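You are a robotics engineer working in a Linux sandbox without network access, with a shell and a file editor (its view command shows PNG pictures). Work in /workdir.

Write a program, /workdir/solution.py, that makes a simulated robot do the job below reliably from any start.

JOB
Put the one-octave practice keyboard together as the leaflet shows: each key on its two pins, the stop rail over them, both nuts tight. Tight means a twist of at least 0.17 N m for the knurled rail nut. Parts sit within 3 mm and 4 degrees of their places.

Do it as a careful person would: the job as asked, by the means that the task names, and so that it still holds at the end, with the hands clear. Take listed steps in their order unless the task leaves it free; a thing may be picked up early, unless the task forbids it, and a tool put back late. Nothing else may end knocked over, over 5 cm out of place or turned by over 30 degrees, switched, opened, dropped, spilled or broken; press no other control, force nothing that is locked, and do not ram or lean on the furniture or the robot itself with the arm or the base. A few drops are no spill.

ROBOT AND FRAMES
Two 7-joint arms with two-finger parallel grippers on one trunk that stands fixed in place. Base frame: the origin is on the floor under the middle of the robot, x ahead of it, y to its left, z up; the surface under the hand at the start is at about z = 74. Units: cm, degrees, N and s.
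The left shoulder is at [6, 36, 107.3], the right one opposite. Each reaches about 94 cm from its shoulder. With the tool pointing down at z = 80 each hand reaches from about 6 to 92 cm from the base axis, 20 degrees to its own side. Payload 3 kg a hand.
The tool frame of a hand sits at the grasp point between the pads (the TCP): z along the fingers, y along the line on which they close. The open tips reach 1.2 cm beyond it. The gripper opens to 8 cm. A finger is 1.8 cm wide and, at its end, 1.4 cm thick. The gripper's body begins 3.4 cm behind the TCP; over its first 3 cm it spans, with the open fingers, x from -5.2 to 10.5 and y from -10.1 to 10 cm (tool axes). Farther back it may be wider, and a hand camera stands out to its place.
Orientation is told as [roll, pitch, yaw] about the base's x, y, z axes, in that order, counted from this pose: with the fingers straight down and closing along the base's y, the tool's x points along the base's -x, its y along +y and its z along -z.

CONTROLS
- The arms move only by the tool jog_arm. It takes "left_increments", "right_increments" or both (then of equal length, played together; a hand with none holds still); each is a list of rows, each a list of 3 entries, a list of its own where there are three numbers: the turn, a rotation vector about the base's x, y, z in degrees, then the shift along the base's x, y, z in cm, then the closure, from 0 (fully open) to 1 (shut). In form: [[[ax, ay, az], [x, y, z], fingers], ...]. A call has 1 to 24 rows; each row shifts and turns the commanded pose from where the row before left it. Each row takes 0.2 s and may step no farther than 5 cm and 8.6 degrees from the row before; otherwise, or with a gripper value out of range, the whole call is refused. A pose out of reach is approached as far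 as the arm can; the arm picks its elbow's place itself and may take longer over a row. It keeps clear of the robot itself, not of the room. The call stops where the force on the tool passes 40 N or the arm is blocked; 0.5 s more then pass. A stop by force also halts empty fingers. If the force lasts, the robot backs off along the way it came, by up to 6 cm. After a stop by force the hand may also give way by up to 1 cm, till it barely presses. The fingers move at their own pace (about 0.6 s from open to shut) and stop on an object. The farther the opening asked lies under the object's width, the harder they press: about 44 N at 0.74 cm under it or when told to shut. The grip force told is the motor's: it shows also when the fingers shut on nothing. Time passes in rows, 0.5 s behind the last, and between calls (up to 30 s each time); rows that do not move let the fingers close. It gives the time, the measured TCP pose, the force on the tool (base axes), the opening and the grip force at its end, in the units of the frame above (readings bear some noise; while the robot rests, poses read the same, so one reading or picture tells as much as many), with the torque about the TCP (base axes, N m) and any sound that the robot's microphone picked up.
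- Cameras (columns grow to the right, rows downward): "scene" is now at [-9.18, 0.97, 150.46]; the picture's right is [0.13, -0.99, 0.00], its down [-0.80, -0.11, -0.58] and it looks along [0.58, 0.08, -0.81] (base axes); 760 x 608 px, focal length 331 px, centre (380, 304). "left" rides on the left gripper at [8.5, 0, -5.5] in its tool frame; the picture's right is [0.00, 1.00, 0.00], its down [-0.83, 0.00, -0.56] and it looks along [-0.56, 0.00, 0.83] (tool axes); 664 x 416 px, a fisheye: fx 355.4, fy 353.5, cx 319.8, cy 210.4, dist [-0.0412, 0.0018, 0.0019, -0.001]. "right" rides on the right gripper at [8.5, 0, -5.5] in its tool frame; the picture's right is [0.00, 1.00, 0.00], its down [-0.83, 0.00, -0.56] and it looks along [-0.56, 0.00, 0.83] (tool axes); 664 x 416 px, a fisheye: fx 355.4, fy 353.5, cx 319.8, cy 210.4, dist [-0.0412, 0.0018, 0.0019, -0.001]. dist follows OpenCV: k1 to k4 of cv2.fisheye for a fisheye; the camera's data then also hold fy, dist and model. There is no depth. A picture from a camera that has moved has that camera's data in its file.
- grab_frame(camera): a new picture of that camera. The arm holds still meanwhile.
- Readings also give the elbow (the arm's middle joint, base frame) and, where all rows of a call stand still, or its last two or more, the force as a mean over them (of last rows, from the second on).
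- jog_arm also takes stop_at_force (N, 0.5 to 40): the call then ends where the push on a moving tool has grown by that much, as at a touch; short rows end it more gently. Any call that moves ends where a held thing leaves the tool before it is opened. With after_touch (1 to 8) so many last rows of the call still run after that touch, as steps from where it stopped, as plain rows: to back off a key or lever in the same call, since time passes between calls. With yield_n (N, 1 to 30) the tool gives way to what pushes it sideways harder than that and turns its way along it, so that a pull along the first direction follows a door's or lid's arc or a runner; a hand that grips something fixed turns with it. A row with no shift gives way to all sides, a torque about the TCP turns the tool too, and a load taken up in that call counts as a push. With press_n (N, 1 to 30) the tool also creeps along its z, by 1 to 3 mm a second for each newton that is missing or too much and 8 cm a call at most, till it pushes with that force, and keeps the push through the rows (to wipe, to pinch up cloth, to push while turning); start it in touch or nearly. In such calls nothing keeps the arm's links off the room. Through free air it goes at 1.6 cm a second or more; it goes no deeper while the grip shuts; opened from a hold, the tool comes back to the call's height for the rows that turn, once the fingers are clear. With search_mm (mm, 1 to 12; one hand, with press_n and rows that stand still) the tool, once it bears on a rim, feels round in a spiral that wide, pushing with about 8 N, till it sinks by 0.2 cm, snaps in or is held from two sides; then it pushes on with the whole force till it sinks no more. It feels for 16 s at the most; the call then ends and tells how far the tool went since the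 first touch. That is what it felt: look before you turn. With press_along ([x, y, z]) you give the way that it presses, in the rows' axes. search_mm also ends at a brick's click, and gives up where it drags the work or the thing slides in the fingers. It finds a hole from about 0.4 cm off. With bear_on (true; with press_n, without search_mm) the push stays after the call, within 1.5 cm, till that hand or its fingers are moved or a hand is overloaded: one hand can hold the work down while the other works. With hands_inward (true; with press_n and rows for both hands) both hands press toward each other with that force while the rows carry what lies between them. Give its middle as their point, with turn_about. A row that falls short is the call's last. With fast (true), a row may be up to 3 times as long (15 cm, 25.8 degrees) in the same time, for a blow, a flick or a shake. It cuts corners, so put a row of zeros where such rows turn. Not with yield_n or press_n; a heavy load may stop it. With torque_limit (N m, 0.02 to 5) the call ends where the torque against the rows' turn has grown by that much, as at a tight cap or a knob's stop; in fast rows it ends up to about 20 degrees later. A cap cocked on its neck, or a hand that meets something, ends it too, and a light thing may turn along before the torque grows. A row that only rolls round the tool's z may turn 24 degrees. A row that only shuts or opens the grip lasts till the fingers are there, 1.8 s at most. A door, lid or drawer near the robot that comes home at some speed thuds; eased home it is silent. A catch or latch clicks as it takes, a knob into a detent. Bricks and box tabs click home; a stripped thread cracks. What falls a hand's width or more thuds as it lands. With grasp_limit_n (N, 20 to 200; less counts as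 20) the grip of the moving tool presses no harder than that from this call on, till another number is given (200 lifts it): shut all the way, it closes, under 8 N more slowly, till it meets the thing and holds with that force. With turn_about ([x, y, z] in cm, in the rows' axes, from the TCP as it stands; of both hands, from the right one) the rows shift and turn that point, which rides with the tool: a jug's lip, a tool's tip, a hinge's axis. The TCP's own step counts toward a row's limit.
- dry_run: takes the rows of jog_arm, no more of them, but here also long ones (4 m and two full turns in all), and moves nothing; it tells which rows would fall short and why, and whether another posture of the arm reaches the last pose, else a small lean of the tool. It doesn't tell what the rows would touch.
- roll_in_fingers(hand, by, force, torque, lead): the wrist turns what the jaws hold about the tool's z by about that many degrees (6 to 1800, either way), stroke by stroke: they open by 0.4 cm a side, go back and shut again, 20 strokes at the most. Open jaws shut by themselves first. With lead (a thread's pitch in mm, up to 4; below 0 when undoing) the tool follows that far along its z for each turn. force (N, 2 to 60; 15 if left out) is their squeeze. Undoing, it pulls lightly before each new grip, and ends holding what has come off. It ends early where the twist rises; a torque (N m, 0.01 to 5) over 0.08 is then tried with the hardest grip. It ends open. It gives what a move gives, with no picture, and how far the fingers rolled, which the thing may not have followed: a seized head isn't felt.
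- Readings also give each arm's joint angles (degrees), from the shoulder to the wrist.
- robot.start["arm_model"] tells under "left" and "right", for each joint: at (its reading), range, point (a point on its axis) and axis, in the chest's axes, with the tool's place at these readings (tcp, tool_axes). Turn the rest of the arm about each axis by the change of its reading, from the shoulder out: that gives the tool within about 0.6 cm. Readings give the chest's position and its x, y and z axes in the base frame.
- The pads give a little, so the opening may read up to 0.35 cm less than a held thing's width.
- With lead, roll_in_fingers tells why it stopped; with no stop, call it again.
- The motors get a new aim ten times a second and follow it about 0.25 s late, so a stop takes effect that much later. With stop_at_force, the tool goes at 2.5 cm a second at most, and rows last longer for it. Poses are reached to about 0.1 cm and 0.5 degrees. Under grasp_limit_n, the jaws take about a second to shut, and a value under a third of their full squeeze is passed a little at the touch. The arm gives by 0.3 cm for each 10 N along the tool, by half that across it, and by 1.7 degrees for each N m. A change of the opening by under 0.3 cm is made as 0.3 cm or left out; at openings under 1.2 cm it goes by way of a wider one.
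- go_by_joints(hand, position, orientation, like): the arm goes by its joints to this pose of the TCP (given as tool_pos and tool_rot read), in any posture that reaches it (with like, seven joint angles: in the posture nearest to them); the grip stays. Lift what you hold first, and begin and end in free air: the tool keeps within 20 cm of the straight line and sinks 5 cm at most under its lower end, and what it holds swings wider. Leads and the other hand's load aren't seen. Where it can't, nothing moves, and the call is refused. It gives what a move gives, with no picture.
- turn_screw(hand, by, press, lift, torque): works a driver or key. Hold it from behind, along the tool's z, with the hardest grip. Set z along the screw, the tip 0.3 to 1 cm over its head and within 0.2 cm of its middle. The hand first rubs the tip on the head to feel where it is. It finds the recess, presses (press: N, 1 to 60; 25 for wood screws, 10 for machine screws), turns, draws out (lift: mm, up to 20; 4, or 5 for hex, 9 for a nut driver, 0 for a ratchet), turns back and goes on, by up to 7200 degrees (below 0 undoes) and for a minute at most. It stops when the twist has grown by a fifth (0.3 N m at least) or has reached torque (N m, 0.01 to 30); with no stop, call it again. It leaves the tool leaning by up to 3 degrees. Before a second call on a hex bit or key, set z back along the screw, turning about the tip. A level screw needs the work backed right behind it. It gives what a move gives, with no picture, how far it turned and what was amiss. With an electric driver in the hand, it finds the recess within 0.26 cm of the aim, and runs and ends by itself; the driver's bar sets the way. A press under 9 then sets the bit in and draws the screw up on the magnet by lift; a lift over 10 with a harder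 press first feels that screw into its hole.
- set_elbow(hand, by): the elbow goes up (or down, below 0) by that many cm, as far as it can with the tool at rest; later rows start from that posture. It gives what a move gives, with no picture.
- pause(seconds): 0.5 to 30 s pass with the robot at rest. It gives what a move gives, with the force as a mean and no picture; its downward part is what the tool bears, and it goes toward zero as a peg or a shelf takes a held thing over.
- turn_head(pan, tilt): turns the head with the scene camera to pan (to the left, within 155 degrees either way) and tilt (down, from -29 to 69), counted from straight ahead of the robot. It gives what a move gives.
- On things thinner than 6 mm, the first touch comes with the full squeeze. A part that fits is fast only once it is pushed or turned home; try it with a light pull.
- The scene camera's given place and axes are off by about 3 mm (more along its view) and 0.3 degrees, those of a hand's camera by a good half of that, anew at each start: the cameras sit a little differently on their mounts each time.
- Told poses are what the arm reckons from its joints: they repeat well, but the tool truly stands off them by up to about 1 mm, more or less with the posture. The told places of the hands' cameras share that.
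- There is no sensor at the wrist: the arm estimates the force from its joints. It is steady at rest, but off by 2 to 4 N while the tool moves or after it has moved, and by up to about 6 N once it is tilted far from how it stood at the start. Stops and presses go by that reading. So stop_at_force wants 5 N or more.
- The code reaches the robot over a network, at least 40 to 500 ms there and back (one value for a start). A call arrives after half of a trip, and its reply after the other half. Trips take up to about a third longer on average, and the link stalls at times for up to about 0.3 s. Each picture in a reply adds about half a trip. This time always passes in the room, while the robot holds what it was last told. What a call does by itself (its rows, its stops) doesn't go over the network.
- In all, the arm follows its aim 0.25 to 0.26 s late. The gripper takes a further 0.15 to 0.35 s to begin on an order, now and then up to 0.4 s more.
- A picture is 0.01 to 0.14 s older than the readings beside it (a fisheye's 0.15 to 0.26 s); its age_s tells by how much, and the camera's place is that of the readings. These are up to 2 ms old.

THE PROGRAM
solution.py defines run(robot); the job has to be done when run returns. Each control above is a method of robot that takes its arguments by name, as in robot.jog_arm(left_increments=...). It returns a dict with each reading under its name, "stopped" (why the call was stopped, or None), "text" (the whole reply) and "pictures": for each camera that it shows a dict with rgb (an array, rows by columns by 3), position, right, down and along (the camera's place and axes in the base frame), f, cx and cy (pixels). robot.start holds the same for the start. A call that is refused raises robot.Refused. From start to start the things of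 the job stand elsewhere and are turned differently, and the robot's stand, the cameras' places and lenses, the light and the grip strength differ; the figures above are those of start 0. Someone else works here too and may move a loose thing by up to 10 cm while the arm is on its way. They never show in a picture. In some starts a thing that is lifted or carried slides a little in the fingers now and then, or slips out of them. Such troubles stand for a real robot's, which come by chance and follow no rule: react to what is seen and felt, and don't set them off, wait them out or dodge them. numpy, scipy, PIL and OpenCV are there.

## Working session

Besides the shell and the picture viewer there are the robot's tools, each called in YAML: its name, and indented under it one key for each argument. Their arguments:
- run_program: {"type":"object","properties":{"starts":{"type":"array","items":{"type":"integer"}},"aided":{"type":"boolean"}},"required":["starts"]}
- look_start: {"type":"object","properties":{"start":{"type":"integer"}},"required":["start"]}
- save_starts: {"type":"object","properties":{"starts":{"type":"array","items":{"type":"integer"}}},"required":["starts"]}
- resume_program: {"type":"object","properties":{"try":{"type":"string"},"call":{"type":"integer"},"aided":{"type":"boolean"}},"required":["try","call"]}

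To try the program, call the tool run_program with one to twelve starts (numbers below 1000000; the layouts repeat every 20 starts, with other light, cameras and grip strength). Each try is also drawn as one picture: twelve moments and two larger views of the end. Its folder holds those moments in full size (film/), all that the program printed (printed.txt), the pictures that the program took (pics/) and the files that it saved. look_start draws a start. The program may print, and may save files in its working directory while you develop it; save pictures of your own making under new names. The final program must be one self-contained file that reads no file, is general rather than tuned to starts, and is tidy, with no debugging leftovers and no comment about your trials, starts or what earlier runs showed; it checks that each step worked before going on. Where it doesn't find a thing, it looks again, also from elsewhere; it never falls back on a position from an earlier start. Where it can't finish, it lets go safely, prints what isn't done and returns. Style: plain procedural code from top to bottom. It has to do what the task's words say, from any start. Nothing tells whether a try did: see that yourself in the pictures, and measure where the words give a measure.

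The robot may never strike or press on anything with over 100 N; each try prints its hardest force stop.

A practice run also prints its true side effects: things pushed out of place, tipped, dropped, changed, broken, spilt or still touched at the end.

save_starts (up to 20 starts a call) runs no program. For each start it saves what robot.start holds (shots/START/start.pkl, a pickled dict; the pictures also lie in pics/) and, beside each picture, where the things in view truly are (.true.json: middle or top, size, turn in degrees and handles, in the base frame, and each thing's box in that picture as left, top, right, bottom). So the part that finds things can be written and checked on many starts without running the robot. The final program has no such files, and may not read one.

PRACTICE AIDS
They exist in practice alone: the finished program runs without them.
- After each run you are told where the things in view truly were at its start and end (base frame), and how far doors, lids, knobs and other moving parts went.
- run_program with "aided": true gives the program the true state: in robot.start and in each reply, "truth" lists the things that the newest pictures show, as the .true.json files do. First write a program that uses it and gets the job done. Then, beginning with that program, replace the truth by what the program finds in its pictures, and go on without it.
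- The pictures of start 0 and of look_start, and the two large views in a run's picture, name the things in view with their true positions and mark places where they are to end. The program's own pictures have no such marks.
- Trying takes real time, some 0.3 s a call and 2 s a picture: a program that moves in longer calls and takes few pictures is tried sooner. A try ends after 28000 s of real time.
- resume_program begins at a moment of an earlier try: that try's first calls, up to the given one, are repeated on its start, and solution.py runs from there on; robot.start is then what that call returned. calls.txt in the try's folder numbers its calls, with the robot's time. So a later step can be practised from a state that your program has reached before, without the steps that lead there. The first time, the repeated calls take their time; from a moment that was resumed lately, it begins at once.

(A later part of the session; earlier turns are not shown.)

```bash
cd /workdir && ls && wc -l src/*.py && cat mk.py && cat tmp/dbg.py && cat src/a_base.py src/b_survey.py
```

```text
crop.py
dev.py
explore_head.py
fitframe.py
fitlib.py
lg.py
lib0.py
mk.py
mkres.py
mont.py
ov.py
pics
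res.py
res2.py
res3.py
runs
sa.py
sa2.py
shots
solution.py
src
start0
t1.py
t2.py
t3.py
tmp
truth_all.txt
truthlib.py
  156 src/a_base.py
  135 src/b_survey.py
  170 src/c_fit.py
   75 src/d_locate.py
  229 src/e_move.py
  134 src/f_plan.py
  387 src/g_steps.py
 1286 total
import sys,glob
fs=sorted(glob.glob('/workdir/src/[a-y]_*.py'))+sys.argv[1:]
open('/workdir/solution.py','w').write(''.join(open(f).read() for f in fs))
np.set_printoptions(precision=2,suppress=True,linewidth=200)
import os as _os
_log=open('log.txt','w')
def note(*a): print(*a,file=_log,flush=True)
_look=look
_n=[0]
def look(hand):
    v=_look(hand);_n[0]+=1;note('  [pic %d]'%_n[0]);return v
import pickle as _pk
_fits=open('fits.pkl','wb')
def look(hand):
    v=_look(hand);_n[0]+=1;v['n']=_n[0];note('  [pic %d]'%_n[0]);return v
_fit=fit
def fit(kind,views,base,spread,reach,inner=np.eye(4),covers=()):
    T,q=_fit(kind,views,base,spread,reach,inner,covers)
    for view in views: _pk.dump(dict(n=view['n'],kind=kind,T=T,q=q,covers=list(covers)+view['load'],gap=view['gap'],mount=dict(state['mount']),lens=state['lens'],base=base,spread=spread,reach=reach,inner=inner,fitted=list(state['fitted']),frame=state.get('frame')),_fits);_fits.flush()
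    return T,q

_states=open('states.pkl','wb')
_install=install
def install(kind,where):
    _pk.dump({k:v for k,v in state.items() if k not in ('robot','reply')}|{'time':state['reply']['time']},_states);_states.flush()
    _install(kind,where)
"""Assembles the one-octave practice keyboard: twelve keys, the stop rail and two nuts.

The hand cameras find the parts on the table and fit their outlines. Each part is picked up,
measured again in the fingers, lined up with the frame in one picture, lowered and checked.
Lengths are in cm, angles in degrees, poses are 4 x 4 matrices.
"""
import itertools

import cv2
import numpy as np
from numpy.linalg import inv, norm
from scipy.ndimage import gaussian_filter1d
from scipy.optimize import linear_sum_assignment
from scipy.spatial.transform import Rotation

# ---------------------------------------------------------------- the robot

TABLE = 74.0
SIDE = {'left': 1, 'right': -1}
DOWN = np.diag([-1.0, 1.0, -1.0, 1.0])
TIP = 1.2
OPEN = 8.0

# ---------------------------------------------------------------- the kit
# Frame axes: x to the treble, y to the back, z up from the table.
# A part's origin lies on its top face; a key's is at its balance hole, with y towards the tail.

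PITCH = 1.37
BALANCE_Y = 3.11
KEY_BED = 3.2
CHEEK_TOP = 5.2
STUD_X, STUD_Y, STUD_TOP = 9.9, 1.0, 8.05
WHITE_SLOTS = {'C': 0, 'D': 2, 'E': 4, 'F': 5, 'G': 7, 'A': 9, 'B': 11}
DOT_TINTS = {'C': (0.68, 0.11), 'D': (0.5, -0.15), 'E': (0.27, -0.7), 'F': (-0.1, -0.13),
             'G': (-0.35, 0.13), 'A': (0.0, 0.6), 'B': (0.3, 0.55)}
HEIGHT = {'white': 1.8, 'black': 1.8, 'rail': 1.4, 'nut': 1.5, 'frame': 0.0, 'leaflet': 0.0,
          **{name: 1.8 for name in WHITE_SLOTS}}

state = {}


class Trouble(Exception):
    """A step did not go as planned and has to be taken again."""


# ---------------------------------------------------------------- geometry

def pose(xyz=(0, 0, 0), turn=(0, 0, 0)):
    T = np.eye(4)
    T[:3, :3] = Rotation.from_rotvec(turn, degrees=True).as_matrix()
    T[:3, 3] = xyz
    return T


def nudge(step):
    return pose(step[:3], step[3:6])


def apply(T, points):
    return np.asarray(points, float) @ T[:3, :3].T + T[:3, 3]


def turn_of(T):
    return Rotation.from_matrix(T[:3, :3]).as_rotvec(degrees=True)


def difference(A, B):
    """Shift and turn that lead from A to B, in A's axes."""
    D = inv(A) @ B
    return np.r_[D[:3, 3], turn_of(D)]


def wrap(angle):
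    return (angle + 180) % 360 - 180


def yaw_of(T):
    """The angle of the pose's y axis about the vertical, zero along the base's y."""
    return np.degrees(np.arctan2(-T[0, 1], T[1, 1]))


def lying(kind, x, y, yaw):
    return pose((x, y, TABLE + HEIGHT[kind]), (0, 0, yaw))


def head_offset(name):
    """How far the middle of a white key's wide head lies to the treble side of its lever."""
    return (list(WHITE_SLOTS).index(name) - 3) * PITCH * 12 / 7 - (WHITE_SLOTS[name] - 5.5) * PITCH


def crosses(eye, points, boxes):
    """Which of the lines of sight from the eye to the points pass through a box."""
    d = points - eye
    d = np.where(np.abs(d) < 1e-9, 1e-9, d)
    hidden = np.zeros(len(points), bool)
    for low, high in boxes:
        a, b = (np.array(low) - eye) / d, (np.array(high) - eye) / d
        enter, leave = np.minimum(a, b).max(1), np.maximum(a, b).min(1)
        hidden |= (enter < leave) & (enter < 1) & (leave > 0)
    return hidden


# ---------------------------------------------------------------- pictures

def camera_pose(picture):
    T = np.eye(4)
    u, _, vt = np.linalg.svd(np.column_stack([picture['right'], picture['down'], picture['along']]))
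    T[:3, :3] = u @ vt
    T[:3, 3] = picture['position']
    return T


def make_view(picture, hand, gap):
    rgb = np.asarray(picture['rgb'], np.float32)
    r, g, b = rgb[..., 0], rgb[..., 1], rgb[..., 2]
    return dict(picture, rgb=rgb, told=camera_pose(picture), hand=hand, gap=gap, load=[],
                channels=np.dstack([(r + 2 * g + b) / 4, 2.5 * (r - g), 1.2 * (b - g)]))


def eye_of(view):
    """The camera's true pose: the told one, corrected for how it sits on its mount."""
    return view['told'] @ state['mount'][view['hand']]


def pixels(view, points):
    """Where points in the camera's axes appear in its fisheye picture."""
    x, y, z = points[..., 0], points[..., 1], points[..., 2]
    r = np.hypot(x, y) + 1e-12
    t = np.arctan2(r, z)
    k, t2 = view['dist'], t * t
    s = t * (1 + t2 * (k[0] + t2 * (k[1] + t2 * (k[2] + t2 * k[3])))) / r
    return np.stack([view['cx'] + view['f'] * s * x, view['cy'] + view['fy'] * s * y], -1)


def in_sight(view, points):
    """Which points in the camera's axes lie inside the picture and not behind the gripper."""
    uv = pixels(view, points)
    height, width = view['rgb'].shape[:2]
    inside = ((uv[:, 0] > 8) & (uv[:, 0] < width - 9) & (uv[:, 1] > 6) & (uv[:, 1] < height - 7)
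              & (norm(uv - (view['cx'], view['cy']), axis=1) < view['f']))
    boxes = [((-2.6, -10.5, -10), (2.6, 10.5, -3.1))]
    for side in (1, -1):
        for x, near, far, top, end in ((1.15, -0.05, 1.7, -1.0, 1.45), (1.3, 0.3, 2.3, -1.8, -0.5),
                                       (1.3, 0.9, 3.0, -3.4, -1.3)):
            ys = sorted((side * (view['gap'] / 2 + near), side * (view['gap'] / 2 + far)))
            boxes.append(((-x, ys[0], top), (x, ys[1], end)))
    lens = state['lens'][view['hand']]
    inside[inside] = ~crosses(lens[:3, 3], apply(lens, points[inside]), boxes)
    return inside


def sample(image, uv):
    flat = np.asarray(uv, np.float32).reshape(-1, uv.shape[-2], 2)
    values = cv2.remap(image, flat, None, cv2.INTER_LINEAR, borderMode=cv2.BORDER_REPLICATE)
    return values.reshape(uv.shape[:-1] + (-1,))


# ---------------------------------------------------------------- finding things on the table

MAP_ORIGIN = np.array([20.0, -78.0])
MAP_SHAPE = (270, 468)
MAP_SCALE = 3
LEVELS = (0.0, 1.7, 2.9, 5.2)


def tints(rgb):
    """Log brightness, redness and blueness."""
    log = np.log(rgb + 4)
    return np.stack([log[..., 1], log[..., 0] - log[..., 1], log[..., 2] - log[..., 1]], -1)


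def ramp(value, zero, one):
    return np.clip((value - zero) / (one - zero), 0, 1)


def table_tint(tint, weight):
    """The green table's own tint around each cell of one picture's map."""
    middle = tint[weight > 0.25 * weight.max()]
    typical = np.median(middle[middle[:, 1] < np.percentile(middle[:, 1], 30)], axis=0)
    bare = (weight > 0) & (np.abs(tint - typical) < (0.45, 0.07, 0.12)).all(-1)
    bare = bare.astype(np.float32)[..., None]
    share = cv2.GaussianBlur(bare, (0, 0), 6 * MAP_SCALE)[..., None]
    return (cv2.GaussianBlur(tint * bare, (0, 0), 6 * MAP_SCALE) + 0.02 * typical) / (share + 0.02)


def map_table(views):
    """Maps of the table from above, one for each level, in tints relative to the bare table."""
    cells = MAP_ORIGIN + np.indices(MAP_SHAPE).reshape(2, -1).T / MAP_SCALE
    sums = {level: np.zeros(MAP_SHAPE + (4,), np.float32) for level in LEVELS}
    for view in views:
        eye, picture = eye_of(view), tints(view['rgb'])
        view['table'] = None
        for level in LEVELS:
            points = apply(inv(eye), np.c_[cells, np.full(len(cells), TABLE + level)])
            weight = in_sight(view, points) * ((eye[2, 3] - TABLE) / norm(points, axis=1)) ** 12
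            weight = weight.reshape(MAP_SHAPE)
            tint = sample(picture, pixels(view, points).reshape(MAP_SHAPE + (2,)))
            if view['table'] is None:
                view['table'] = table_tint(tint, weight)
            sums[level] += weight[..., None] * np.dstack([tint - view['table'], np.ones(MAP_SHAPE)])
    return {level: np.where(s[..., 3:] > 2e-3, s[..., :3] / (s[..., 3:] + 1e-12), np.nan)
            for level, s in sums.items()}


def classify(maps):
    """For each material and level, how much each cell looks like it."""
    classes = {}
    for level, tint in maps.items():
        light, red, blue = tint[..., 0], tint[..., 1], tint[..., 2]
        green = ramp(red, 0.13, 0.06) * ramp(light, 0.4, 0.25)
        white = ramp(light, 0.3, 0.5) * ramp(blue, -0.1, -0.02)
        yellow = ramp(light, -0.05, 0.15) * ramp(red, 0.12, 0.2) * ramp(blue, -0.04, -0.12)
        brown = ramp(red, 0.08, 0.16) * (1 - yellow) * ramp(light, 0.6, 0.4)
        dark = ramp(red, 0.04, 0.12) * ramp(light, 0.1, -0.15)
        pale = ramp(light, 0.0, 0.2) * ramp(red, 0.02, 0.07) * ramp(red, 0.26, 0.19)
        brass = ramp(red, 0.08, 0.16) * ramp(blue, -0.18, -0.28)
        for name, share in dict(green=green, white=white, yellow=yellow, brown=brown, dark=dark,
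                                pale=pale, brass=brass).items():
            classes[name, level] = np.nan_to_num(share).astype(np.float32)
            classes['not ' + name, level] = 1 - classes[name, level]
    return classes


def spots(xs, ys):
    return np.array(list(itertools.product(xs, ys)), float)


def ring(radius, count):
    angles = np.arange(count) * 2 * np.pi / count
    return radius * np.c_[np.cos(angles), np.sin(angles)]


def template(kind):
    """Groups of spots on and around a thing, each with the material and level to be seen there."""
    span = np.linspace
    lever = [('yellow', 1.7, spots((-0.25, 0.25), span(1, 9.6, 7))),
             ('yellow', 1.7, spots((0,), (-2.2, -1.2))),
             ('not yellow', 1.7, spots((-0.25, 0.25), (10.8, 11.3))),
             ('not yellow', 1.7, spots((-1.2, 1.2), span(-2, 9.6, 5)))]
    if state['fitted']:
        inside = [('white', 5.2, spots((-7.5,), (-11, -8, -5, -2))), ('yellow', 5.2, spots((-7.5,), (5, 8, 11)))]
    else:
        inside = [('green', 1.7, spots(span(-6, 6, 5), (-10.8, -9, -7, -5))),
                  ('brown', 1.7, spots(span(-6, 6, 5), (-3.2, -0.5, 6, 9)))]
    return {
        'white': lever + [('white', 1.7, spots((-0.25, 0.25), span(-3.5, -11.5, 6))),
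                          ('not white', 1.7, spots((-1.2, 1.2), span(-3.5, -9.5, 4)))],
        'black': lever + [('dark', 2.9, spots((-0.2, 0.2), span(-4, -9.6, 5))),
                          ('not yellow', 1.7, spots((0,), (-3.6, -4.4))),
                          ('not dark', 2.9, spots((-2.2, 0, 2.2), (-12.6,)))],
        'rail': [('brown', 1.7, spots((-0.4, 0.4), span(-10.8, 10.8, 9))),
                 ('brown', 1.7, spots((0,), (-10.8, 10.8))),
                 ('green', 0.0, spots((-1.9, 1.9), span(-10, 10, 7))),
                 ('not brown', 1.7, spots((-0.4, 0.4), (-12.3, 12.3)))],
        'nut': [('brass', 1.7, ring(0.8, 10)), ('not brass', 1.7, ring(1.9, 12)),
                ('not yellow', 1.7, ring(1.9, 12))],
        'frame': [('brown', 5.2, spots((-10.7, -9.1), span(-13.2, 13.2, 8))),
                  ('brown', 5.2, spots((9.1, 10.7), span(-13.2, 13.2, 8))),
                  ('not brown', 5.2, spots((-10, 10), (-15.8, 15.8))),
                  ('not brown', 5.2, spots((-13.2, 13.2), span(-12, 12, 7)))] + inside,
        'leaflet': [('pale', 0.0, spots(span(-19.5, 19.5, 21), (0.5, 1.0))),
                    ('green', 0.0, spots(span(-19.5, 19.5, 14), (-0.7,))),
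                    ('pale', 2.9, spots(span(-19.5, 19.5, 21), (1.7,))),
                    ('pale', 1.7, spots((-20, 20), (1.0,))),
                    ('not pale', 1.7, spots((-22, 22), (0.6,)))]}[kind]


def best_matches(classes, kind, anchors, count, apart):
    """The best places (score, x, y, yaw) for a thing, tried at the anchor cells in all turns."""
    cells, groups = np.argwhere(anchors), template(kind)
    best, best_yaw = np.zeros(len(cells)), np.zeros(len(cells))
    turns = {'nut': [0], 'rail': range(0, 180, 2), 'leaflet': range(-130, -49)}.get(kind, range(0, 360, 2))
    padded = {(name, level): np.pad(classes[name, level], 80) for name, level, _ in groups}
    width = MAP_SHAPE[1] + 160
    index = (cells + 80) @ (width, 1)
    for yaw in turns:
        turn = pose(turn=(0, 0, yaw))[:2, :2]
        live, score = np.arange(len(cells)), np.ones(len(cells))
        for name, level, where in groups:
            offsets = np.rint(where @ turn.T * MAP_SCALE).astype(int) @ (width, 1)
            score = score * (0.15 + 0.85 * padded[name, level].take(index[live, None] + offsets).mean(1))
            better = score > np.maximum(best[live], 0.15)
            live, score = live[better], score[better]
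        best[live], best_yaw[live] = score, yaw
    matches, places = [], MAP_ORIGIN + cells / MAP_SCALE
    while len(matches) < count and best.any():
        i = best.argmax()
        matches.append((best[i], *places[i], best_yaw[i]))
        best[norm(places - places[i], axis=1) < apart] = 0
    return matches
```

```bash
cd /workdir && cat src/c_fit.py src/d_locate.py
```

```text
# ---------------------------------------------------------------- fitting outlines

# Across an edge, going outward: which channels change, and whether the sign is known.
BRIGHT = (-1, 0, 0, 1)
DARK = (1, 0, 0, 1)
GREEN_FELT = (0, 1, 0, 1)
RED_FELT = (0, -1, 0, 1)
BUSHING = (0.7, -0.5, 0, 1)
ANY = (1, 1, 1, 0)


def line(start, end, outward, look, rim=False, step=0.3):
    """Rows of point, direction, outward, look and whether it only shows as a silhouette."""
    count = max(3, int(norm(np.subtract(end, start)) / step) + 1)
    along = np.subtract(end, start) / norm(np.subtract(end, start))
    return [[*point, *along, *outward, *look, rim] for point in np.linspace(start, end, count)]


def circle(centre, radius, look, count):
    return [[centre[0] + radius * c, centre[1] + radius * s, centre[2], -s, c, 0, c, s, 0, *look, False]
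            for c, s in ring(1, count)]


def sides(half, start, end, z, look, middle=0.0, rim=False, step=0.3):
    return [row for s in (-1, 1) for row in
            line((middle + s * half, start, z), (middle + s * half, end, z), (s, 0, 0), look, rim, step)]


def across(left, right, y, z, facing, look, rim=False, step=0.12):
    return line((left, y, z), (right, y, z), (0, facing, 0), look, rim, step)


def outline(kind):
    """The edges of a thing that show in a picture."""
    if kind == 'nut':
        return np.array(circle((0, 0, 0), 1.25, BRIGHT, 36) + circle((0, 0, 0), 0.3, DARK, 12))
    if kind == 'rail':
        rows = sides(0.885, -11, 11, 0, ANY, rim=True)
        for s in (-1, 1):
            rows += across(-0.6, 0.6, 11.4 * s, 0, s, ANY) + circle((0, STUD_X * s, 0), 0.37, ANY, 14)
        return np.array(rows)
    if kind == 'frame':
        rows = sides(11.347, -13.6, 13.6, 5.11, ANY, rim=True, step=0.45)
        for s, key in ((-1, 'C'), (1, 'B')):
            if key in dict(state['fitted']):
                rows += line((8.45 * s, -12.4, 5.11), (8.45 * s, 13, 5.11), (-s, 0, 0), BRIGHT, True, 0.45)
        rows += sides(8.34, -11, -4.7, 2.09, GREEN_FELT, step=0.45)
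        rows += sides(8.34, 11.2, 12.4, 3.18, GREEN_FELT, step=0.45)
        for left, right in ((-11, -8.9), (8.9, 11)):
            rows += across(left, right, 14.04, 5.11, 1, ANY, True, 0.2)
            rows += across(left, right, -14.0, 5.11, -1, ANY, True, 0.2)
        for y, z, facing, look in ((-11.465, 2.09, -1, GREEN_FELT), (-4.18, 2.09, 1, GREEN_FELT),
                                   (2.71, 3.18, -1, RED_FELT), (3.51, 3.18, 1, RED_FELT), (10.79, 3.18, -1, GREEN_FELT)):
            rows += across(-7.8, 7.8, y, z, facing, look, True, 0.45)
        return np.array(rows)
    rows = across(-0.4, 0.4, 10.2, 0, 1, BRIGHT)
    rows += across(-0.12, 0.12, -0.32, 0, -1, DARK, step=0.04) + across(-0.12, 0.12, 0.32, 0, 1, DARK, step=0.04)
    rows += sides(0.38, -0.22, 0.22, 0, BUSHING, step=0.08)
    if kind == 'black':
        rows += sides(0.46, -10.1, -3.5, 1.1, DARK, rim=True, step=0.2) + across(-0.3, 0.3, -3.3, 1.1, 1, DARK, True, 0.08)
        return np.array(rows + sides(0.61, -2.8, 9.9, 0, BRIGHT, step=0.45))
    rows += sides(0.61, -10.4, 9.9, 0, BRIGHT) + across(-0.4, 0.4, -2.8, 0, 1, BRIGHT)
    if kind in WHITE_SLOTS:
        middle = head_offset(kind)
        rows += sides(1.1, -15.5, -11.1, 0, BRIGHT, middle)
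        rows += across(middle - 0.85, middle + 0.85, -15.8, 0, -1, BRIGHT, step=0.2)
    return np.array(rows)


def stud_edges(eye):
    """The sides of the two studs as they stand out from where the eye is."""
    rows = []
    for x, side in itertools.product((-STUD_X, STUD_X), (-1, 1)):
        outward = np.cross((0, 0, side), eye - (x, STUD_Y, 0))
        outward /= norm(outward)
        foot = (x, STUD_Y, 0) + 0.3 * outward
        rows += line(foot + (0, 0, 5.5), foot + (0, 0, 7.7), outward, ANY, step=0.2)
    return rows


def body(kind):
    """The boxes that a thing is made of."""
    if kind == 'nut':
        return [((-1.25, -1.25, -1.5), (1.25, 1.25, 0))]
    if kind == 'rail':
        return [((-0.9, -11.4, -1.4), (0.9, 11.4, 0))]
    if kind == 'frame':
        boxes = [((8.4, -14.05, 0), (11.35, 14.05, 5.1)), ((-11.35, -14.05, 0), (-8.4, 14.05, 5.1)),
                 ((-8.4, -14, 0), (8.4, -13, 3.1))]
        return boxes + [((x - 0.3, STUD_Y - 0.3, 5), (x + 0.3, STUD_Y + 0.3, STUD_TOP)) for x in (-STUD_X, STUD_X)]
    if kind == 'black':
        return [((-0.61, -10.6, -1.8), (0.61, 10.2, 0)), ((-0.55, -10.5, 0), (0.55, -3.25, 1.1))]
    middle = head_offset(kind) if kind in WHITE_SLOTS else 0.0
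    return [((-0.61, -10.8, -1.8), (0.61, 10.2, 0)), ((middle - 1.1, -15.8, -1.8), (middle + 1.1, -10.8, 0))]


def seen_edges(view, edges, T, kind, covers):
    """The edge rows that the view can show, with the thing at T in the camera's axes."""
    eye = inv(T)[:3, 3]
    if kind == 'frame':
        edges = np.vstack([edges, stud_edges(eye)])
    points, outward = edges[:, :3], edges[:, 6:9]
    seen = in_sight(view, apply(T, points))
    seen &= (edges[:, 13] == 0) | (((eye - points) * outward).sum(1) < 0.05 * (eye[2] - points[:, 2]))
    seen &= ~crosses(eye, points + (0, 0, 0.1) + 0.15 * (eye - points) / norm(eye - points, axis=1)[:, None],
                     body(kind)[:3])
    for cover, place in list(covers) + view['load']:
        local = inv(place) @ eye_of(view) @ T
        boxes = [(np.subtract(low, (0.12, 0.12, 0)), np.add(high, (0.12, 0.12, 0))) for low, high in body(cover)]
        seen &= ~crosses(apply(local, eye), apply(local, points), boxes)
    return edges[seen]


def find_edges(view, edges, T, reach):
    """Searches across each edge for the sharpest step: its pixel, normal and strength."""
    uv = pixels(view, apply(T, edges[:, :3]))
    along = pixels(view, apply(T, edges[:, :3] + 0.02 * edges[:, 3:6])) - uv
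    along /= norm(along, axis=1)[:, None] + 1e-12
    normal = np.c_[-along[:, 1], along[:, 0]]
    outward = pixels(view, apply(T, edges[:, :3] + 0.02 * edges[:, 6:9])) - uv
    normal *= np.sign((normal * outward).sum(1))[:, None]
    steps = np.arange(-reach - 2, reach + 2.01, 0.5)
    grid = (uv[:, None, None] + steps[:, None, None] * normal[:, None, None]
            + np.array([-1.5, 0, 1.5])[:, None] * along[:, None, None])
    profile = sample(view['channels'], grid.reshape(len(uv), -1, 2)).reshape(len(uv), len(steps), 3, 3).mean(2)
    slope = 2 * gaussian_filter1d(profile, 1.6, axis=1, order=1) * edges[:, None, 9:12]
    strength = np.where(edges[:, 12:13] > 0, np.maximum(slope.sum(2), 0), norm(slope, axis=2))
    score = strength / (gaussian_filter1d(profile[..., 0], 3, axis=1) + 20) * np.exp(-0.5 * (steps / reach) ** 2)
    score[:, 1:-1] *= strength[:, 1:-1] >= np.maximum(strength[:, :-2], strength[:, 2:])
    best, rows = score[:, 4:-4].argmax(1) + 4, np.arange(len(uv))
    before, peak, after = (strength[rows, best + k] for k in (-1, 0, 1))
    offset = steps[best] + 0.5 * np.clip((after - before) / (2 * np.maximum(2 * peak - before - after, 1e-6)), -1, 1)
    return uv + offset[:, None] * normal, normal, peak * (score[rows, best] > 0)


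def adjust(kind, views, place, spread, reaches, covers=()):
    """Fits the numbers x, of prior spread about zero, so that place(x, i) puts the outline on view i.

    Returns x and the share of the edges that were met. Long sides often lie against their like, so fewer do.
    """
    edges, spread = outline(kind), np.asarray(spread, float)
    x, met = np.zeros(len(spread)), []
    for reach in reaches:
        normal_matrix, gradient, met = np.diag(spread ** -2), x / spread ** 2, []
        for i, view in enumerate(views):
            T = place(x, i)
            seen = seen_edges(view, edges, T, kind, covers)
            if len(seen) < 6:
                continue
            found, normal, strength = find_edges(view, seen, T, reach)
            misses = np.array([((pixels(view, apply(place(x + step, i), seen[:, :3])) - found) * normal).sum(1)
                               for step in np.vstack([0 * x, 1e-3 * np.eye(len(x))])])
            miss, slopes = misses[0], (misses[1:] - misses[0]) / 1e-3
            weight = ramp(strength, 1.5, 5.5) / (1 + (miss / (reach / 3)) ** 2) / 1.5 ** 2
            normal_matrix += (slopes * weight) @ slopes.T
            gradient = gradient + slopes @ (weight * miss)
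            met.append(np.c_[np.abs(seen[:, 4]) > 0.7, (strength > 2) & (np.abs(miss) < 1.3)])
        x = x - np.linalg.solve(normal_matrix, gradient)
    lengthwise, met = np.vstack(met + [np.zeros((0, 2), bool)]).T
    return x, min(met[~lengthwise].sum() / max(6, (~lengthwise).sum()),
                  1.5 * met[lengthwise].sum() / max(6, lengthwise.sum()))


def fit(kind, views, base, spread, reach, inner=np.eye(4), covers=()):
    """The pose base @ small move @ inner that fits the views, and how well it does."""
    cameras = [inv(eye_of(view)) @ base for view in views]
    reaches = [r for r in (20, 14, 10, 7, 5) if r <= reach] + [4, 3, 2, 2]
    x, quality = adjust(kind, views, lambda x, i: cameras[i] @ nudge(x) @ inner, spread, reaches, covers)
    return base @ nudge(x) @ inner, quality

# ---------------------------------------------------------------- the survey

ON_TABLE = (0.7, 0.7, 0.03, 0.05, 0.05, 2.5)


def best_view(views, T, points):
    """The view that shows most of these points of a thing, from nearest by."""
    def merit(view):
        seen = apply(inv(eye_of(view)) @ T, points)
        return in_sight(view, seen).mean() - 0.01 * norm(seen, axis=1).mean()
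    return max(views, key=merit)


def blot(mask, T, boxes, margin):
    """Marks a thing's footprint in a map."""
    for low, high in boxes:
        corners = spots((low[0] - margin, high[0] + margin), (low[1] - margin, high[1] + margin))
        cells = (apply(T, np.c_[corners, np.zeros(4)])[:, :2] - MAP_ORIGIN) * MAP_SCALE
        cv2.fillConvexPoly(mask, np.rint(cells[[0, 1, 3, 2], ::-1]).astype(np.int32), 1)


def near(share, cells):
    return cv2.dilate(share, np.ones((2 * cells + 1, 2 * cells + 1))) > 0.5


def name_white_keys(keys, views, names):
    """Gives each white key the name whose dot is most like its own."""
    costs = np.zeros((len(keys), len(names)))
    for i, key in enumerate(keys):
        view = best_view(views, key['pose'], [(0, y, 0) for y in (-15, -14, -13, -8, -3, 0)])
        T = fit('white', [view], key['pose'], ON_TABLE, 5)[0]
        cell = np.clip(np.rint((T[:2, 3] - MAP_ORIGIN) * MAP_SCALE).astype(int), 0, np.subtract(MAP_SHAPE, 1))
        for j, name in enumerate(names):
            dot = np.c_[ring(0.65, 16) + (head_offset(name), -13.8), np.zeros(16)]
            tint = tints(sample(view['rgb'], pixels(view, apply(inv(eye_of(view)) @ T, dot))))
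            costs[i, j] = norm(np.median(tint - view['table'][tuple(cell)], axis=0)[1:] - DOT_TINTS[name])
    print(costs.round(2)) if state.get('verbose') else None
    for i, j in zip(*linear_sum_assignment(costs)):
        keys[i]['kind'] = names[j]


def read_table(views, wanted):
    """Finds the frame, the leaflet and the wanted kinds of loose part in the views."""
    classes = classify(map_table(views))
    found, taken = {'parts': []}, np.zeros(MAP_SHAPE, np.uint8)
    coarse = (np.indices(MAP_SHAPE) % 2 == 0).all(0)
    for kind, anchors, least in (('frame', near(classes['brown', 1.7], 0) & coarse, 0.4),
                                 ('leaflet', near(classes['pale', 0.0], 1) & near(classes['green', 0.0], 1), 0.45)):
        for score, *place in best_matches(classes, kind, anchors, 1, 8):
            if score > least:
                found[kind] = lying(kind, *place)
    if 'frame' in found:
        blot(taken, found['frame'], [((-11.4, -14.1), (11.4, 14.1))], 0)
    if 'leaflet' in found:
        blot(taken, found['leaflet'], [((-21, 0), (21, 40))], 0)
    names = [name for name in WHITE_SLOTS if name in wanted]
    for kind, count, anchors in (('white', len(names), near(classes['yellow', 1.7], 2)),
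                                 ('black', wanted.count('black'), near(classes['yellow', 1.7], 2)),
                                 ('rail', wanted.count('rail'), near(classes['brown', 1.7], 0)),
                                 ('nut', wanted.count('nut'), near(classes['brass', 1.7], 2))):
        for score, *place in best_matches(classes, kind, anchors & (taken == 0), count + 4, 1.5) if count else []:
            T = lying(kind, *place)
            cell = np.rint((np.array(place[:2]) - MAP_ORIGIN) * MAP_SCALE).astype(int)
            if count == 0 or score < 0.45 or taken[tuple(cell)]:
                continue
            T, quality = fit(kind, [best_view(views, T, outline(kind)[::5, :3])], T, ON_TABLE, 7)
            print(kind, '%.2f %.2f' % (score, quality), end='; ') if state.get('verbose') else None
            if quality > 0.3:
                found['parts'].append({'kind': kind, 'pose': T})
                blot(taken, T, body(kind), 0.3)
                count -= 1
    name_white_keys([part for part in found['parts'] if part['kind'] == 'white'], views, names)
    return found
```

```bash
cd /workdir && cat src/e_move.py src/f_plan.py
```

```text
# ---------------------------------------------------------------- moving the arms

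ARM_REACH = 70.3
WRIST_RANGE = (-197, 107)
TRAVEL_HEIGHT = TABLE + 11.0


def call(control, **arguments):
    state['reply'] = getattr(state['robot'], control)(**arguments)
    return state['reply']


def tool(hand):
    T = np.eye(4)
    T[:3, :3] = Rotation.from_euler('xyz', state['reply'][hand + '_tool_rot'], degrees=True).as_matrix()
    T[:3, 3] = state['reply'][hand + '_tool_pos']
    return T @ DOWN


def gap(hand):
    return state['reply'][hand + '_finger_gap']


def look(hand):
    return make_view(state['robot'].grab_frame(camera=hand)['pictures'][hand], hand, gap(hand))


def tool_in(view):
    """The tool's pose when the picture was taken."""
    return view['told'] @ inv(state['lens'][view['hand']])


def hand_pose(xyz, heading=0.0, pitch=0.0):
    return pose(xyz, (0, 0, heading)) @ pose(turn=(0, pitch, 0)) @ DOWN


def camera_at(hand, xyz, heading=0.0, pitch=0.0):
    """The tool pose that puts the hand's camera at a point."""
    return hand_pose(xyz, heading, pitch) @ pose(-state['lens'][hand][:3, 3])


def raised(T, by):
    return pose((0, 0, by)) @ T


def backed(T, by):
    return T @ pose((0, 0, -by))


def shoulder(hand):
    return np.array([6.0, 36.0 * SIDE[hand], 107.3])


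def wrist_offset(hand, T):
    """From the shoulder to where the forearm meets the tool's axis."""
    return apply(T, (0, 0, -21.0)) - shoulder(hand)


def bearing(hand, T):
    offset = wrist_offset(hand, T)
    return np.degrees(np.arctan2(offset[1], offset[0]))


def wrist_angle(hand, T):
    """The last joint's angle at this tool pose."""
    middle = np.mean(WRIST_RANGE)
    return middle + wrap(SIDE[hand] * (yaw_of(T) - bearing(hand, T)) - middle)


def heading_of(hand, T):
    """The tool's yaw, counted on through the wrist's whole range."""
    return bearing(hand, T) + SIDE[hand] * wrist_angle(hand, T)


def spare_reach(hand, T):
    """How much farther than this pose the arm could stretch; below zero where it cannot get there."""
    offset = wrist_offset(hand, T)
    axial = offset @ T[:3, 2]
    stretch = np.hypot(axial, np.sqrt(offset @ offset - axial ** 2) - 8.8)
    return ARM_REACH - stretch if WRIST_RANGE[0] < wrist_angle(hand, T) < WRIST_RANGE[1] else -9.0


def line_of_poses(hand, start, end, step=4.0):
    """Poses from start to end that turn the way the wrist can."""
    first, last = heading_of(hand, start), heading_of(hand, end)
    tilt = pose(turn=(0, 0, -first)) @ start
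    tilting = turn_of(pose(turn=(0, 0, -last)) @ end @ inv(tilt))
    count = int(max(norm(end[:3, 3] - start[:3, 3]) / step, np.hypot(last - first, norm(tilting)) / 7.5)) + 1
    poses = []
    for t in np.linspace(0, 1, count + 1):
        T = pose(turn=(0, 0, first + t * (last - first))) @ pose(turn=t * tilting) @ tilt
        T[:3, 3] = start[:3, 3] + t * (end[:3, 3] - start[:3, 3])
        poses.append(T)
    return poses


def rows_through(hand, targets, step):
    rows, closure = [], 1 - state['opening'][hand] / OPEN
    for start, end in zip([tool(hand)] + targets, targets):
        poses = line_of_poses(hand, start, end, step)
        rows += [[turn_of(B @ inv(A)).tolist(), (B - A)[:3, 3].tolist(), closure] for A, B in zip(poses, poses[1:])]
    return rows + [[[0, 0, 0], [0, 0, 0], closure]]


def move(hand, *targets, step=4.0, touch=None):
    """Moves through the poses. With touch (N) it tells whether it got there untouched."""
    rows = rows_through(hand, list(targets), step)
    for first in range(0, len(rows), 24):
        arguments = {hand + '_increments': rows[first:first + 24]}
        if touch:
            arguments['stop_at_force'] = touch
        stopped = call('jog_arm', **arguments)['stopped']
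        note('STOP', stopped) if stopped else None
        if stopped and touch:
            return False
        if stopped:
            raise Trouble(f'the {hand} arm was stopped: {stopped}')
    if norm(tool(hand)[:3, 3] - targets[-1][:3, 3]) > 1.0:
        note('SHORT', [(T[:3, 3], round(yaw_of(T)), round(wrist_angle(hand, T)), round(spare_reach(hand, T), 1)) for T in targets], state['reply']['text'])
        raise Trouble(f'the {hand} arm fell short')
    return True


def raise_elbow(hand):
    """The elbow sinks sideways over many moves, until the shoulder's joints reach their ends."""
    sideways = np.cross((0, 0, 1), wrist_offset(hand, tool(hand)))
    lean = (state['reply'][hand + '_elbow'] - shoulder(hand)) @ sideways / norm(sideways)
    note('    lean %.0f' % lean, hand, state['reply'][hand + '_joint angles'], round(wrist_angle(hand, tool(hand))), tool(hand)[:3, 3])
    if abs(lean) > 7:
        t = state['reply']['time']
        call('set_elbow', hand=hand, by=40)
        note('    ELBOW', state['reply'][hand + '_elbow'], state['reply'][hand + '_joint angles'], tool(hand)[:3, 3], round(state['reply']['time'] - t, 1))


def set_fingers(hand, opening):
    state['opening'][hand] = opening
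    call('jog_arm', **{hand + '_increments': [[[0, 0, 0], [0, 0, 0], 1 - opening / OPEN]] * 5})


def park(hand):
    """Takes the hand out to its own side, and turns the shoulder back if it has wound itself up."""
    place = (46, 58 * SIDE[hand], 104)
    if norm(tool(hand)[:3, 3] - place) > 2:
        state['opening'][hand] = OPEN
        travel(hand, hand_pose(place))
    if abs(state['reply'][hand + '_joint angles'][0]) > 80:
        call('go_by_joints', hand=hand, position=list(place), orientation=[0, 0, 0], like=[-28, -5, 0, 130, 0, 55, -28])
        note('    JOINTS', state['reply'][hand + '_joint angles'], state['reply']['time'])


def take_turn(hand):
    """Gets the other hand out of this one's way."""
    park('left' if hand == 'right' else 'right')
    if abs(state['reply'][hand + '_joint angles'][0]) > 100:
        park(hand)
    state['hand'] = hand


# ---------------------------------------------------------------- keeping clear

def hand_boxes(opening):
    """The hand as boxes in the tool's axes; each reaches far back, which covers the way in."""
    boxes = [((-2.2, -10.2, -20), (2.2, 10.2, -3.3)), ((-3.3, -10.3, -20), (3.3, 10.3, -5.0)),
             ((-5.4, -3, -20), (10.6, 3, -3.5)), ((-7, -7, -30), (7, 7, -12))]
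    for above_tip, thickness in ((0, 1.43), (1.7, 1.65), (2.0, 1.9), (2.3, 2.15), (2.7, 2.4), (3.1, 2.62)):
        for side in (1, -1):
            ys = sorted((side * opening / 2, side * (opening / 2 + thickness)))
            boxes.append(((-0.95, ys[0], -20), (0.95, ys[1], TIP - above_tip)))
    return np.array(boxes)


def top_points(kind, T):
    """Points along the upper edges of a thing."""
    if kind == 'leaflet':
        across_up = spots(np.arange(-21.5, 21.6, 1), np.arange(0, 31, 1.5))
        front = np.c_[across_up[:, 0], across_up[:, 1] * 0.5, across_up[:, 1] * 0.866]
        return apply(T, np.vstack([front, front * (1, -1, 1) + (0, 31, 0)]))
    points = []
    for low, high in body(kind):
        xs, ys = (np.linspace(low[i], high[i], int((high[i] - low[i]) / 0.6) + 2) for i in (0, 1))
        points += [(x, y, high[2]) for x, y in np.vstack([spots(xs, ys[[0, -1]]), spots(xs[[0, -1]], ys)])]
    return apply(T, points)


def obstacles(but=None):
    things = [('frame', state['frame']), ('leaflet', state['leaflet'])] + seated()
    things += [(part['kind'], part['pose']) for part in state['parts'] if part is not but]
    return np.vstack([top_points(kind, T) for kind, T in things])


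def seated():
    return [(kind, state['frame'] @ T) for kind, T in state['fitted']]


def clearance(boxes, T, points):
    """The least distance from the points to the boxes at T, up to 3 cm."""
    boxes, local = np.asarray(boxes, float), apply(inv(T), points)
    local = local[((local > boxes[:, 0].min(0) - 3) & (local < boxes[:, 1].max(0) + 3)).all(1)]
    outside = np.maximum(boxes[:, 0] - local[:, None], local[:, None] - boxes[:, 1])
    return (norm(np.maximum(outside, 0), axis=2) + np.minimum(outside.max(2), 0)).min(initial=3.0)


def lowest(boxes, T):
    corners = [corner for low, high in boxes for corner in itertools.product(*zip(low, high))]
    return apply(T, corners)[:, 2].min()


def travel(hand, goal, load=None):
    """Goes up, over and down to the goal, and does its turning where the leaflet leaves room."""
    if tool(hand)[2, 3] > TRAVEL_HEIGHT - 2.5:
        raise_elbow(hand)
    start, boxes = tool(hand), hand_boxes(state['opening'][hand])
    leaflet = top_points('leaflet', state['leaflet']) if 'leaflet' in state else np.zeros((0, 3))
    ends = [raised(T, max(0, TRAVEL_HEIGHT - T[2, 3])) for T in (start, goal)]
    routes = []
    for back in (0, 6, 12, 18, 24):
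        route = [pose((-np.clip(T[0, 3] - 38, 0, back), 0, 0)) @ T for T in ends]
        route = [ends[0], *route, ends[1]]
        poses = [T for A, B in zip(route, route[1:]) for T in line_of_poses(hand, A, B)[1:]]
        room = min(clearance(boxes, T, leaflet) for T in poses)
        if load:
            room = min([room] + [clearance(body(load['kind']), T @ load['held'], leaflet) for T in poses])
        routes.append((min(room, 2.0) - 0.01 * back, route))
        if room > 2:
            break
    route = [start] + max(routes, key=lambda entry: entry[0])[1]
    move(hand, *[B for A, B in zip(route, route[1:]) if norm(A - B) > 0.05 and norm(B - goal) > 0.05], goal)


# ---------------------------------------------------------------- choosing a grip

WIDTH = {'black': 1.22, 'rail': 1.78, 'nut': 2.6, **{name: 1.22 for name in WHITE_SLOTS}}


def grip_pose(grip, rolled=True):
    """The tool's pose in the part's axes. A rolled grip rights the part as the fingers close."""
    return (pose((0, grip['along'], -grip['depth']), (0, 0, grip['spin']))
            @ pose(turn=(grip['roll'] * rolled, 0, 0)) @ pose(turn=(0, grip['pitch'], 0))
            @ DOWN @ pose((0, 0, -TIP)))


def grips(kind):
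    """The ways to take a part, the plainest first."""
    if kind == 'nut':
        places = [(0, spin, 0) for spin in range(0, 360, 15)]
    elif kind == 'rail':
        places = [(-s * along, 90 * s, abs(along - 4)) for s in (1, -1) for along in (3.5, 4, 5, 6)]
    else:
        places = [(along, spin, 0.4 * abs(along - 3.5) + 5 * (spin < 0))
                  for along in (1.8, 2.6, 3.5, 4.5, 5.5, 6.5, 7.5) for spin in (90, -90)]
    leans = [(0, 0, 0)] + [(0, s * a, 1 + a / 4) for s in (1, -1) for a in (8, 15, 22, 30)]
    leans += [(s * a, 0, 1 + a / 3) for s in (1, -1) for a in (6, 10, 13, 16, 20)]
    options = [dict(along=along, spin=spin, roll=roll, pitch=pitch, depth=depth, opening=WIDTH[kind] + play,
                    cost=cost + more + 8 * (0.95 - depth) + 2 * (1 - play))
               for along, spin, cost in places for roll, pitch, more in leans
               for depth in (0.95, 0.75) for play in (1.0, 0.55)]
    return sorted(options, key=lambda grip: grip['cost'])


def grip_penalty(hand, grip, T, points):
    """How poor the grip is for a part that lies at T; infinite where it won't do."""
    at = T @ grip_pose(grip)
    reach = min(spare_reach(hand, at), spare_reach(hand, raised(at, 9)))
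    if reach < 0:
        return np.inf
    boxes = hand_boxes(grip['opening'])
    room = min(clearance(boxes, at, points), lowest(boxes, at) - TABLE + 0.2)
    return 25 * max(0.45 - room, 0) + 50 * max(0.1 - room, 0) + max(1.5 - reach, 0) if room > -0.15 else np.inf


def seats(kind, where):
    """The poses in the frame's axes that the part may end in."""
    if kind == 'nut':
        return [pose((STUD_X * where, STUD_Y, CHEEK_TOP + 1.4 + 1.5), (0, 0, spin)) for spin in range(0, 360, 30)]
    if kind == 'rail':
        return [pose((0, STUD_Y, CHEEK_TOP + 1.4), (0, 0, spin)) for spin in (-90, 90)]
    return [pose(((where - 5.5) * PITCH, BALANCE_Y, KEY_BED + HEIGHT[kind]))]


def seat_for(hand, kind, where, grip):
    """The seat that this grip can bring the part to, or None."""
    if kind == 'nut' and (grip['roll'] or grip['pitch'] or grip['depth'] < 0.9):
        return None
    options = []
    for seat in seats(kind, where):
        at = state['frame'] @ seat @ grip_pose(grip, False)
        if min(spare_reach(hand, raised(at, by)) for by in (0, 6)) > 0.5:
            options.append((abs(wrist_angle(hand, at) + 45), seat))
    return min(options, key=lambda option: option[0])[1] if options else None


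def best_grip(hand, kind, T, points, allowed):
    """The cheapest allowed grip on a part at T, with its cost."""
    best, best_cost = None, np.inf
    for grip in grips(kind):
        if grip['cost'] >= best_cost:
            break
        cost = grip['cost'] + grip_penalty(hand, grip, T, points)
        if kind == 'nut':
            cost += abs(wrist_angle(hand, T @ grip_pose(grip)) + 45) / 200
        if cost < best_cost and allowed(grip):
            best, best_cost = grip, cost
    return best_cost, best


def direct_plans(part, where, T, points):
    """For each hand, the best grip that takes the part from T straight to its seat."""
    plans = []
    for hand in SIDE:
        def allowed(grip, hand=hand):
            return seat_for(hand, part['kind'], where, grip) is not None
        cost, grip = best_grip(hand, part['kind'], T, points, allowed)
        if grip:
            plans.append(dict(part=part, hand=hand, grip=grip, allowed=allowed, rest=None,
                              cost=cost - 0.05 * SIDE[hand] * T[1, 3]))
    return plans


def resting_places(part, points):
    """Free places among the things on the table, the roomiest and most central first."""
    kind, hull = part['kind'], state['table']
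    flat = points[points[:, 2] < TABLE + 12] * (1, 1, 0)
    places = []
    for x, y in spots(np.arange(36, 80, 3), np.arange(-54, 55, 3)):
        for yaw in (0,) if kind == 'nut' else (-90, 0, 90, 180):
            T = lying(kind, x, y, yaw_of(state['frame']) + 90 + yaw)
            ends = apply(T, [corner for box in body(kind) for corner in box])
            if all(cv2.pointPolygonTest(hull, (float(p[0]), float(p[1])), False) > 0 for p in ends):
                room = clearance(body(kind), T, flat + (0, 0, TABLE + 0.5))
                if room > 2.5:
                    places.append((np.hypot(x - 52, y) / 10 + (yaw != -90) - 2 * room, T))
    return [T for _, T in sorted(places, key=lambda place: place[0])]


def plan_by_way_of_the_table(part, where, points):
    """A grip that brings the part to a free place from where it can be taken to its seat."""
    kind, plans = part['kind'], []
    for rest in resting_places(part, points)[:40]:
        onward = min((plan['cost'] for plan in direct_plans(part, where, rest, points)), default=np.inf)
        if onward > 4:
            continue
        for hand in SIDE:
            def allowed(grip, hand=hand, rest=rest):
                return grip_penalty(hand, dict(grip, roll=0), rest, points) < 3
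            cost, grip = best_grip(hand, kind, part['pose'], points, allowed)
            if grip:
                plans.append(dict(part=part, hand=hand, grip=grip, allowed=allowed, rest=rest, cost=cost + 10))
        if plans:
            break
    return plans


def make_plan(kind, where):
    """Chooses which part to take, with which hand and grip."""
    parts = [part for part in state['parts'] if part['kind'] == kind]
    plans = [plan for part in parts for plan in direct_plans(part, where, part['pose'], obstacles(part))]
    if min((plan['cost'] for plan in plans), default=np.inf) > 14:
        plans += [plan for part in parts for plan in plan_by_way_of_the_table(part, where, obstacles(part))]
    if not plans:
        raise Trouble(f'no way to take the {kind}')
    return min(plans, key=lambda plan: plan['cost'])
```

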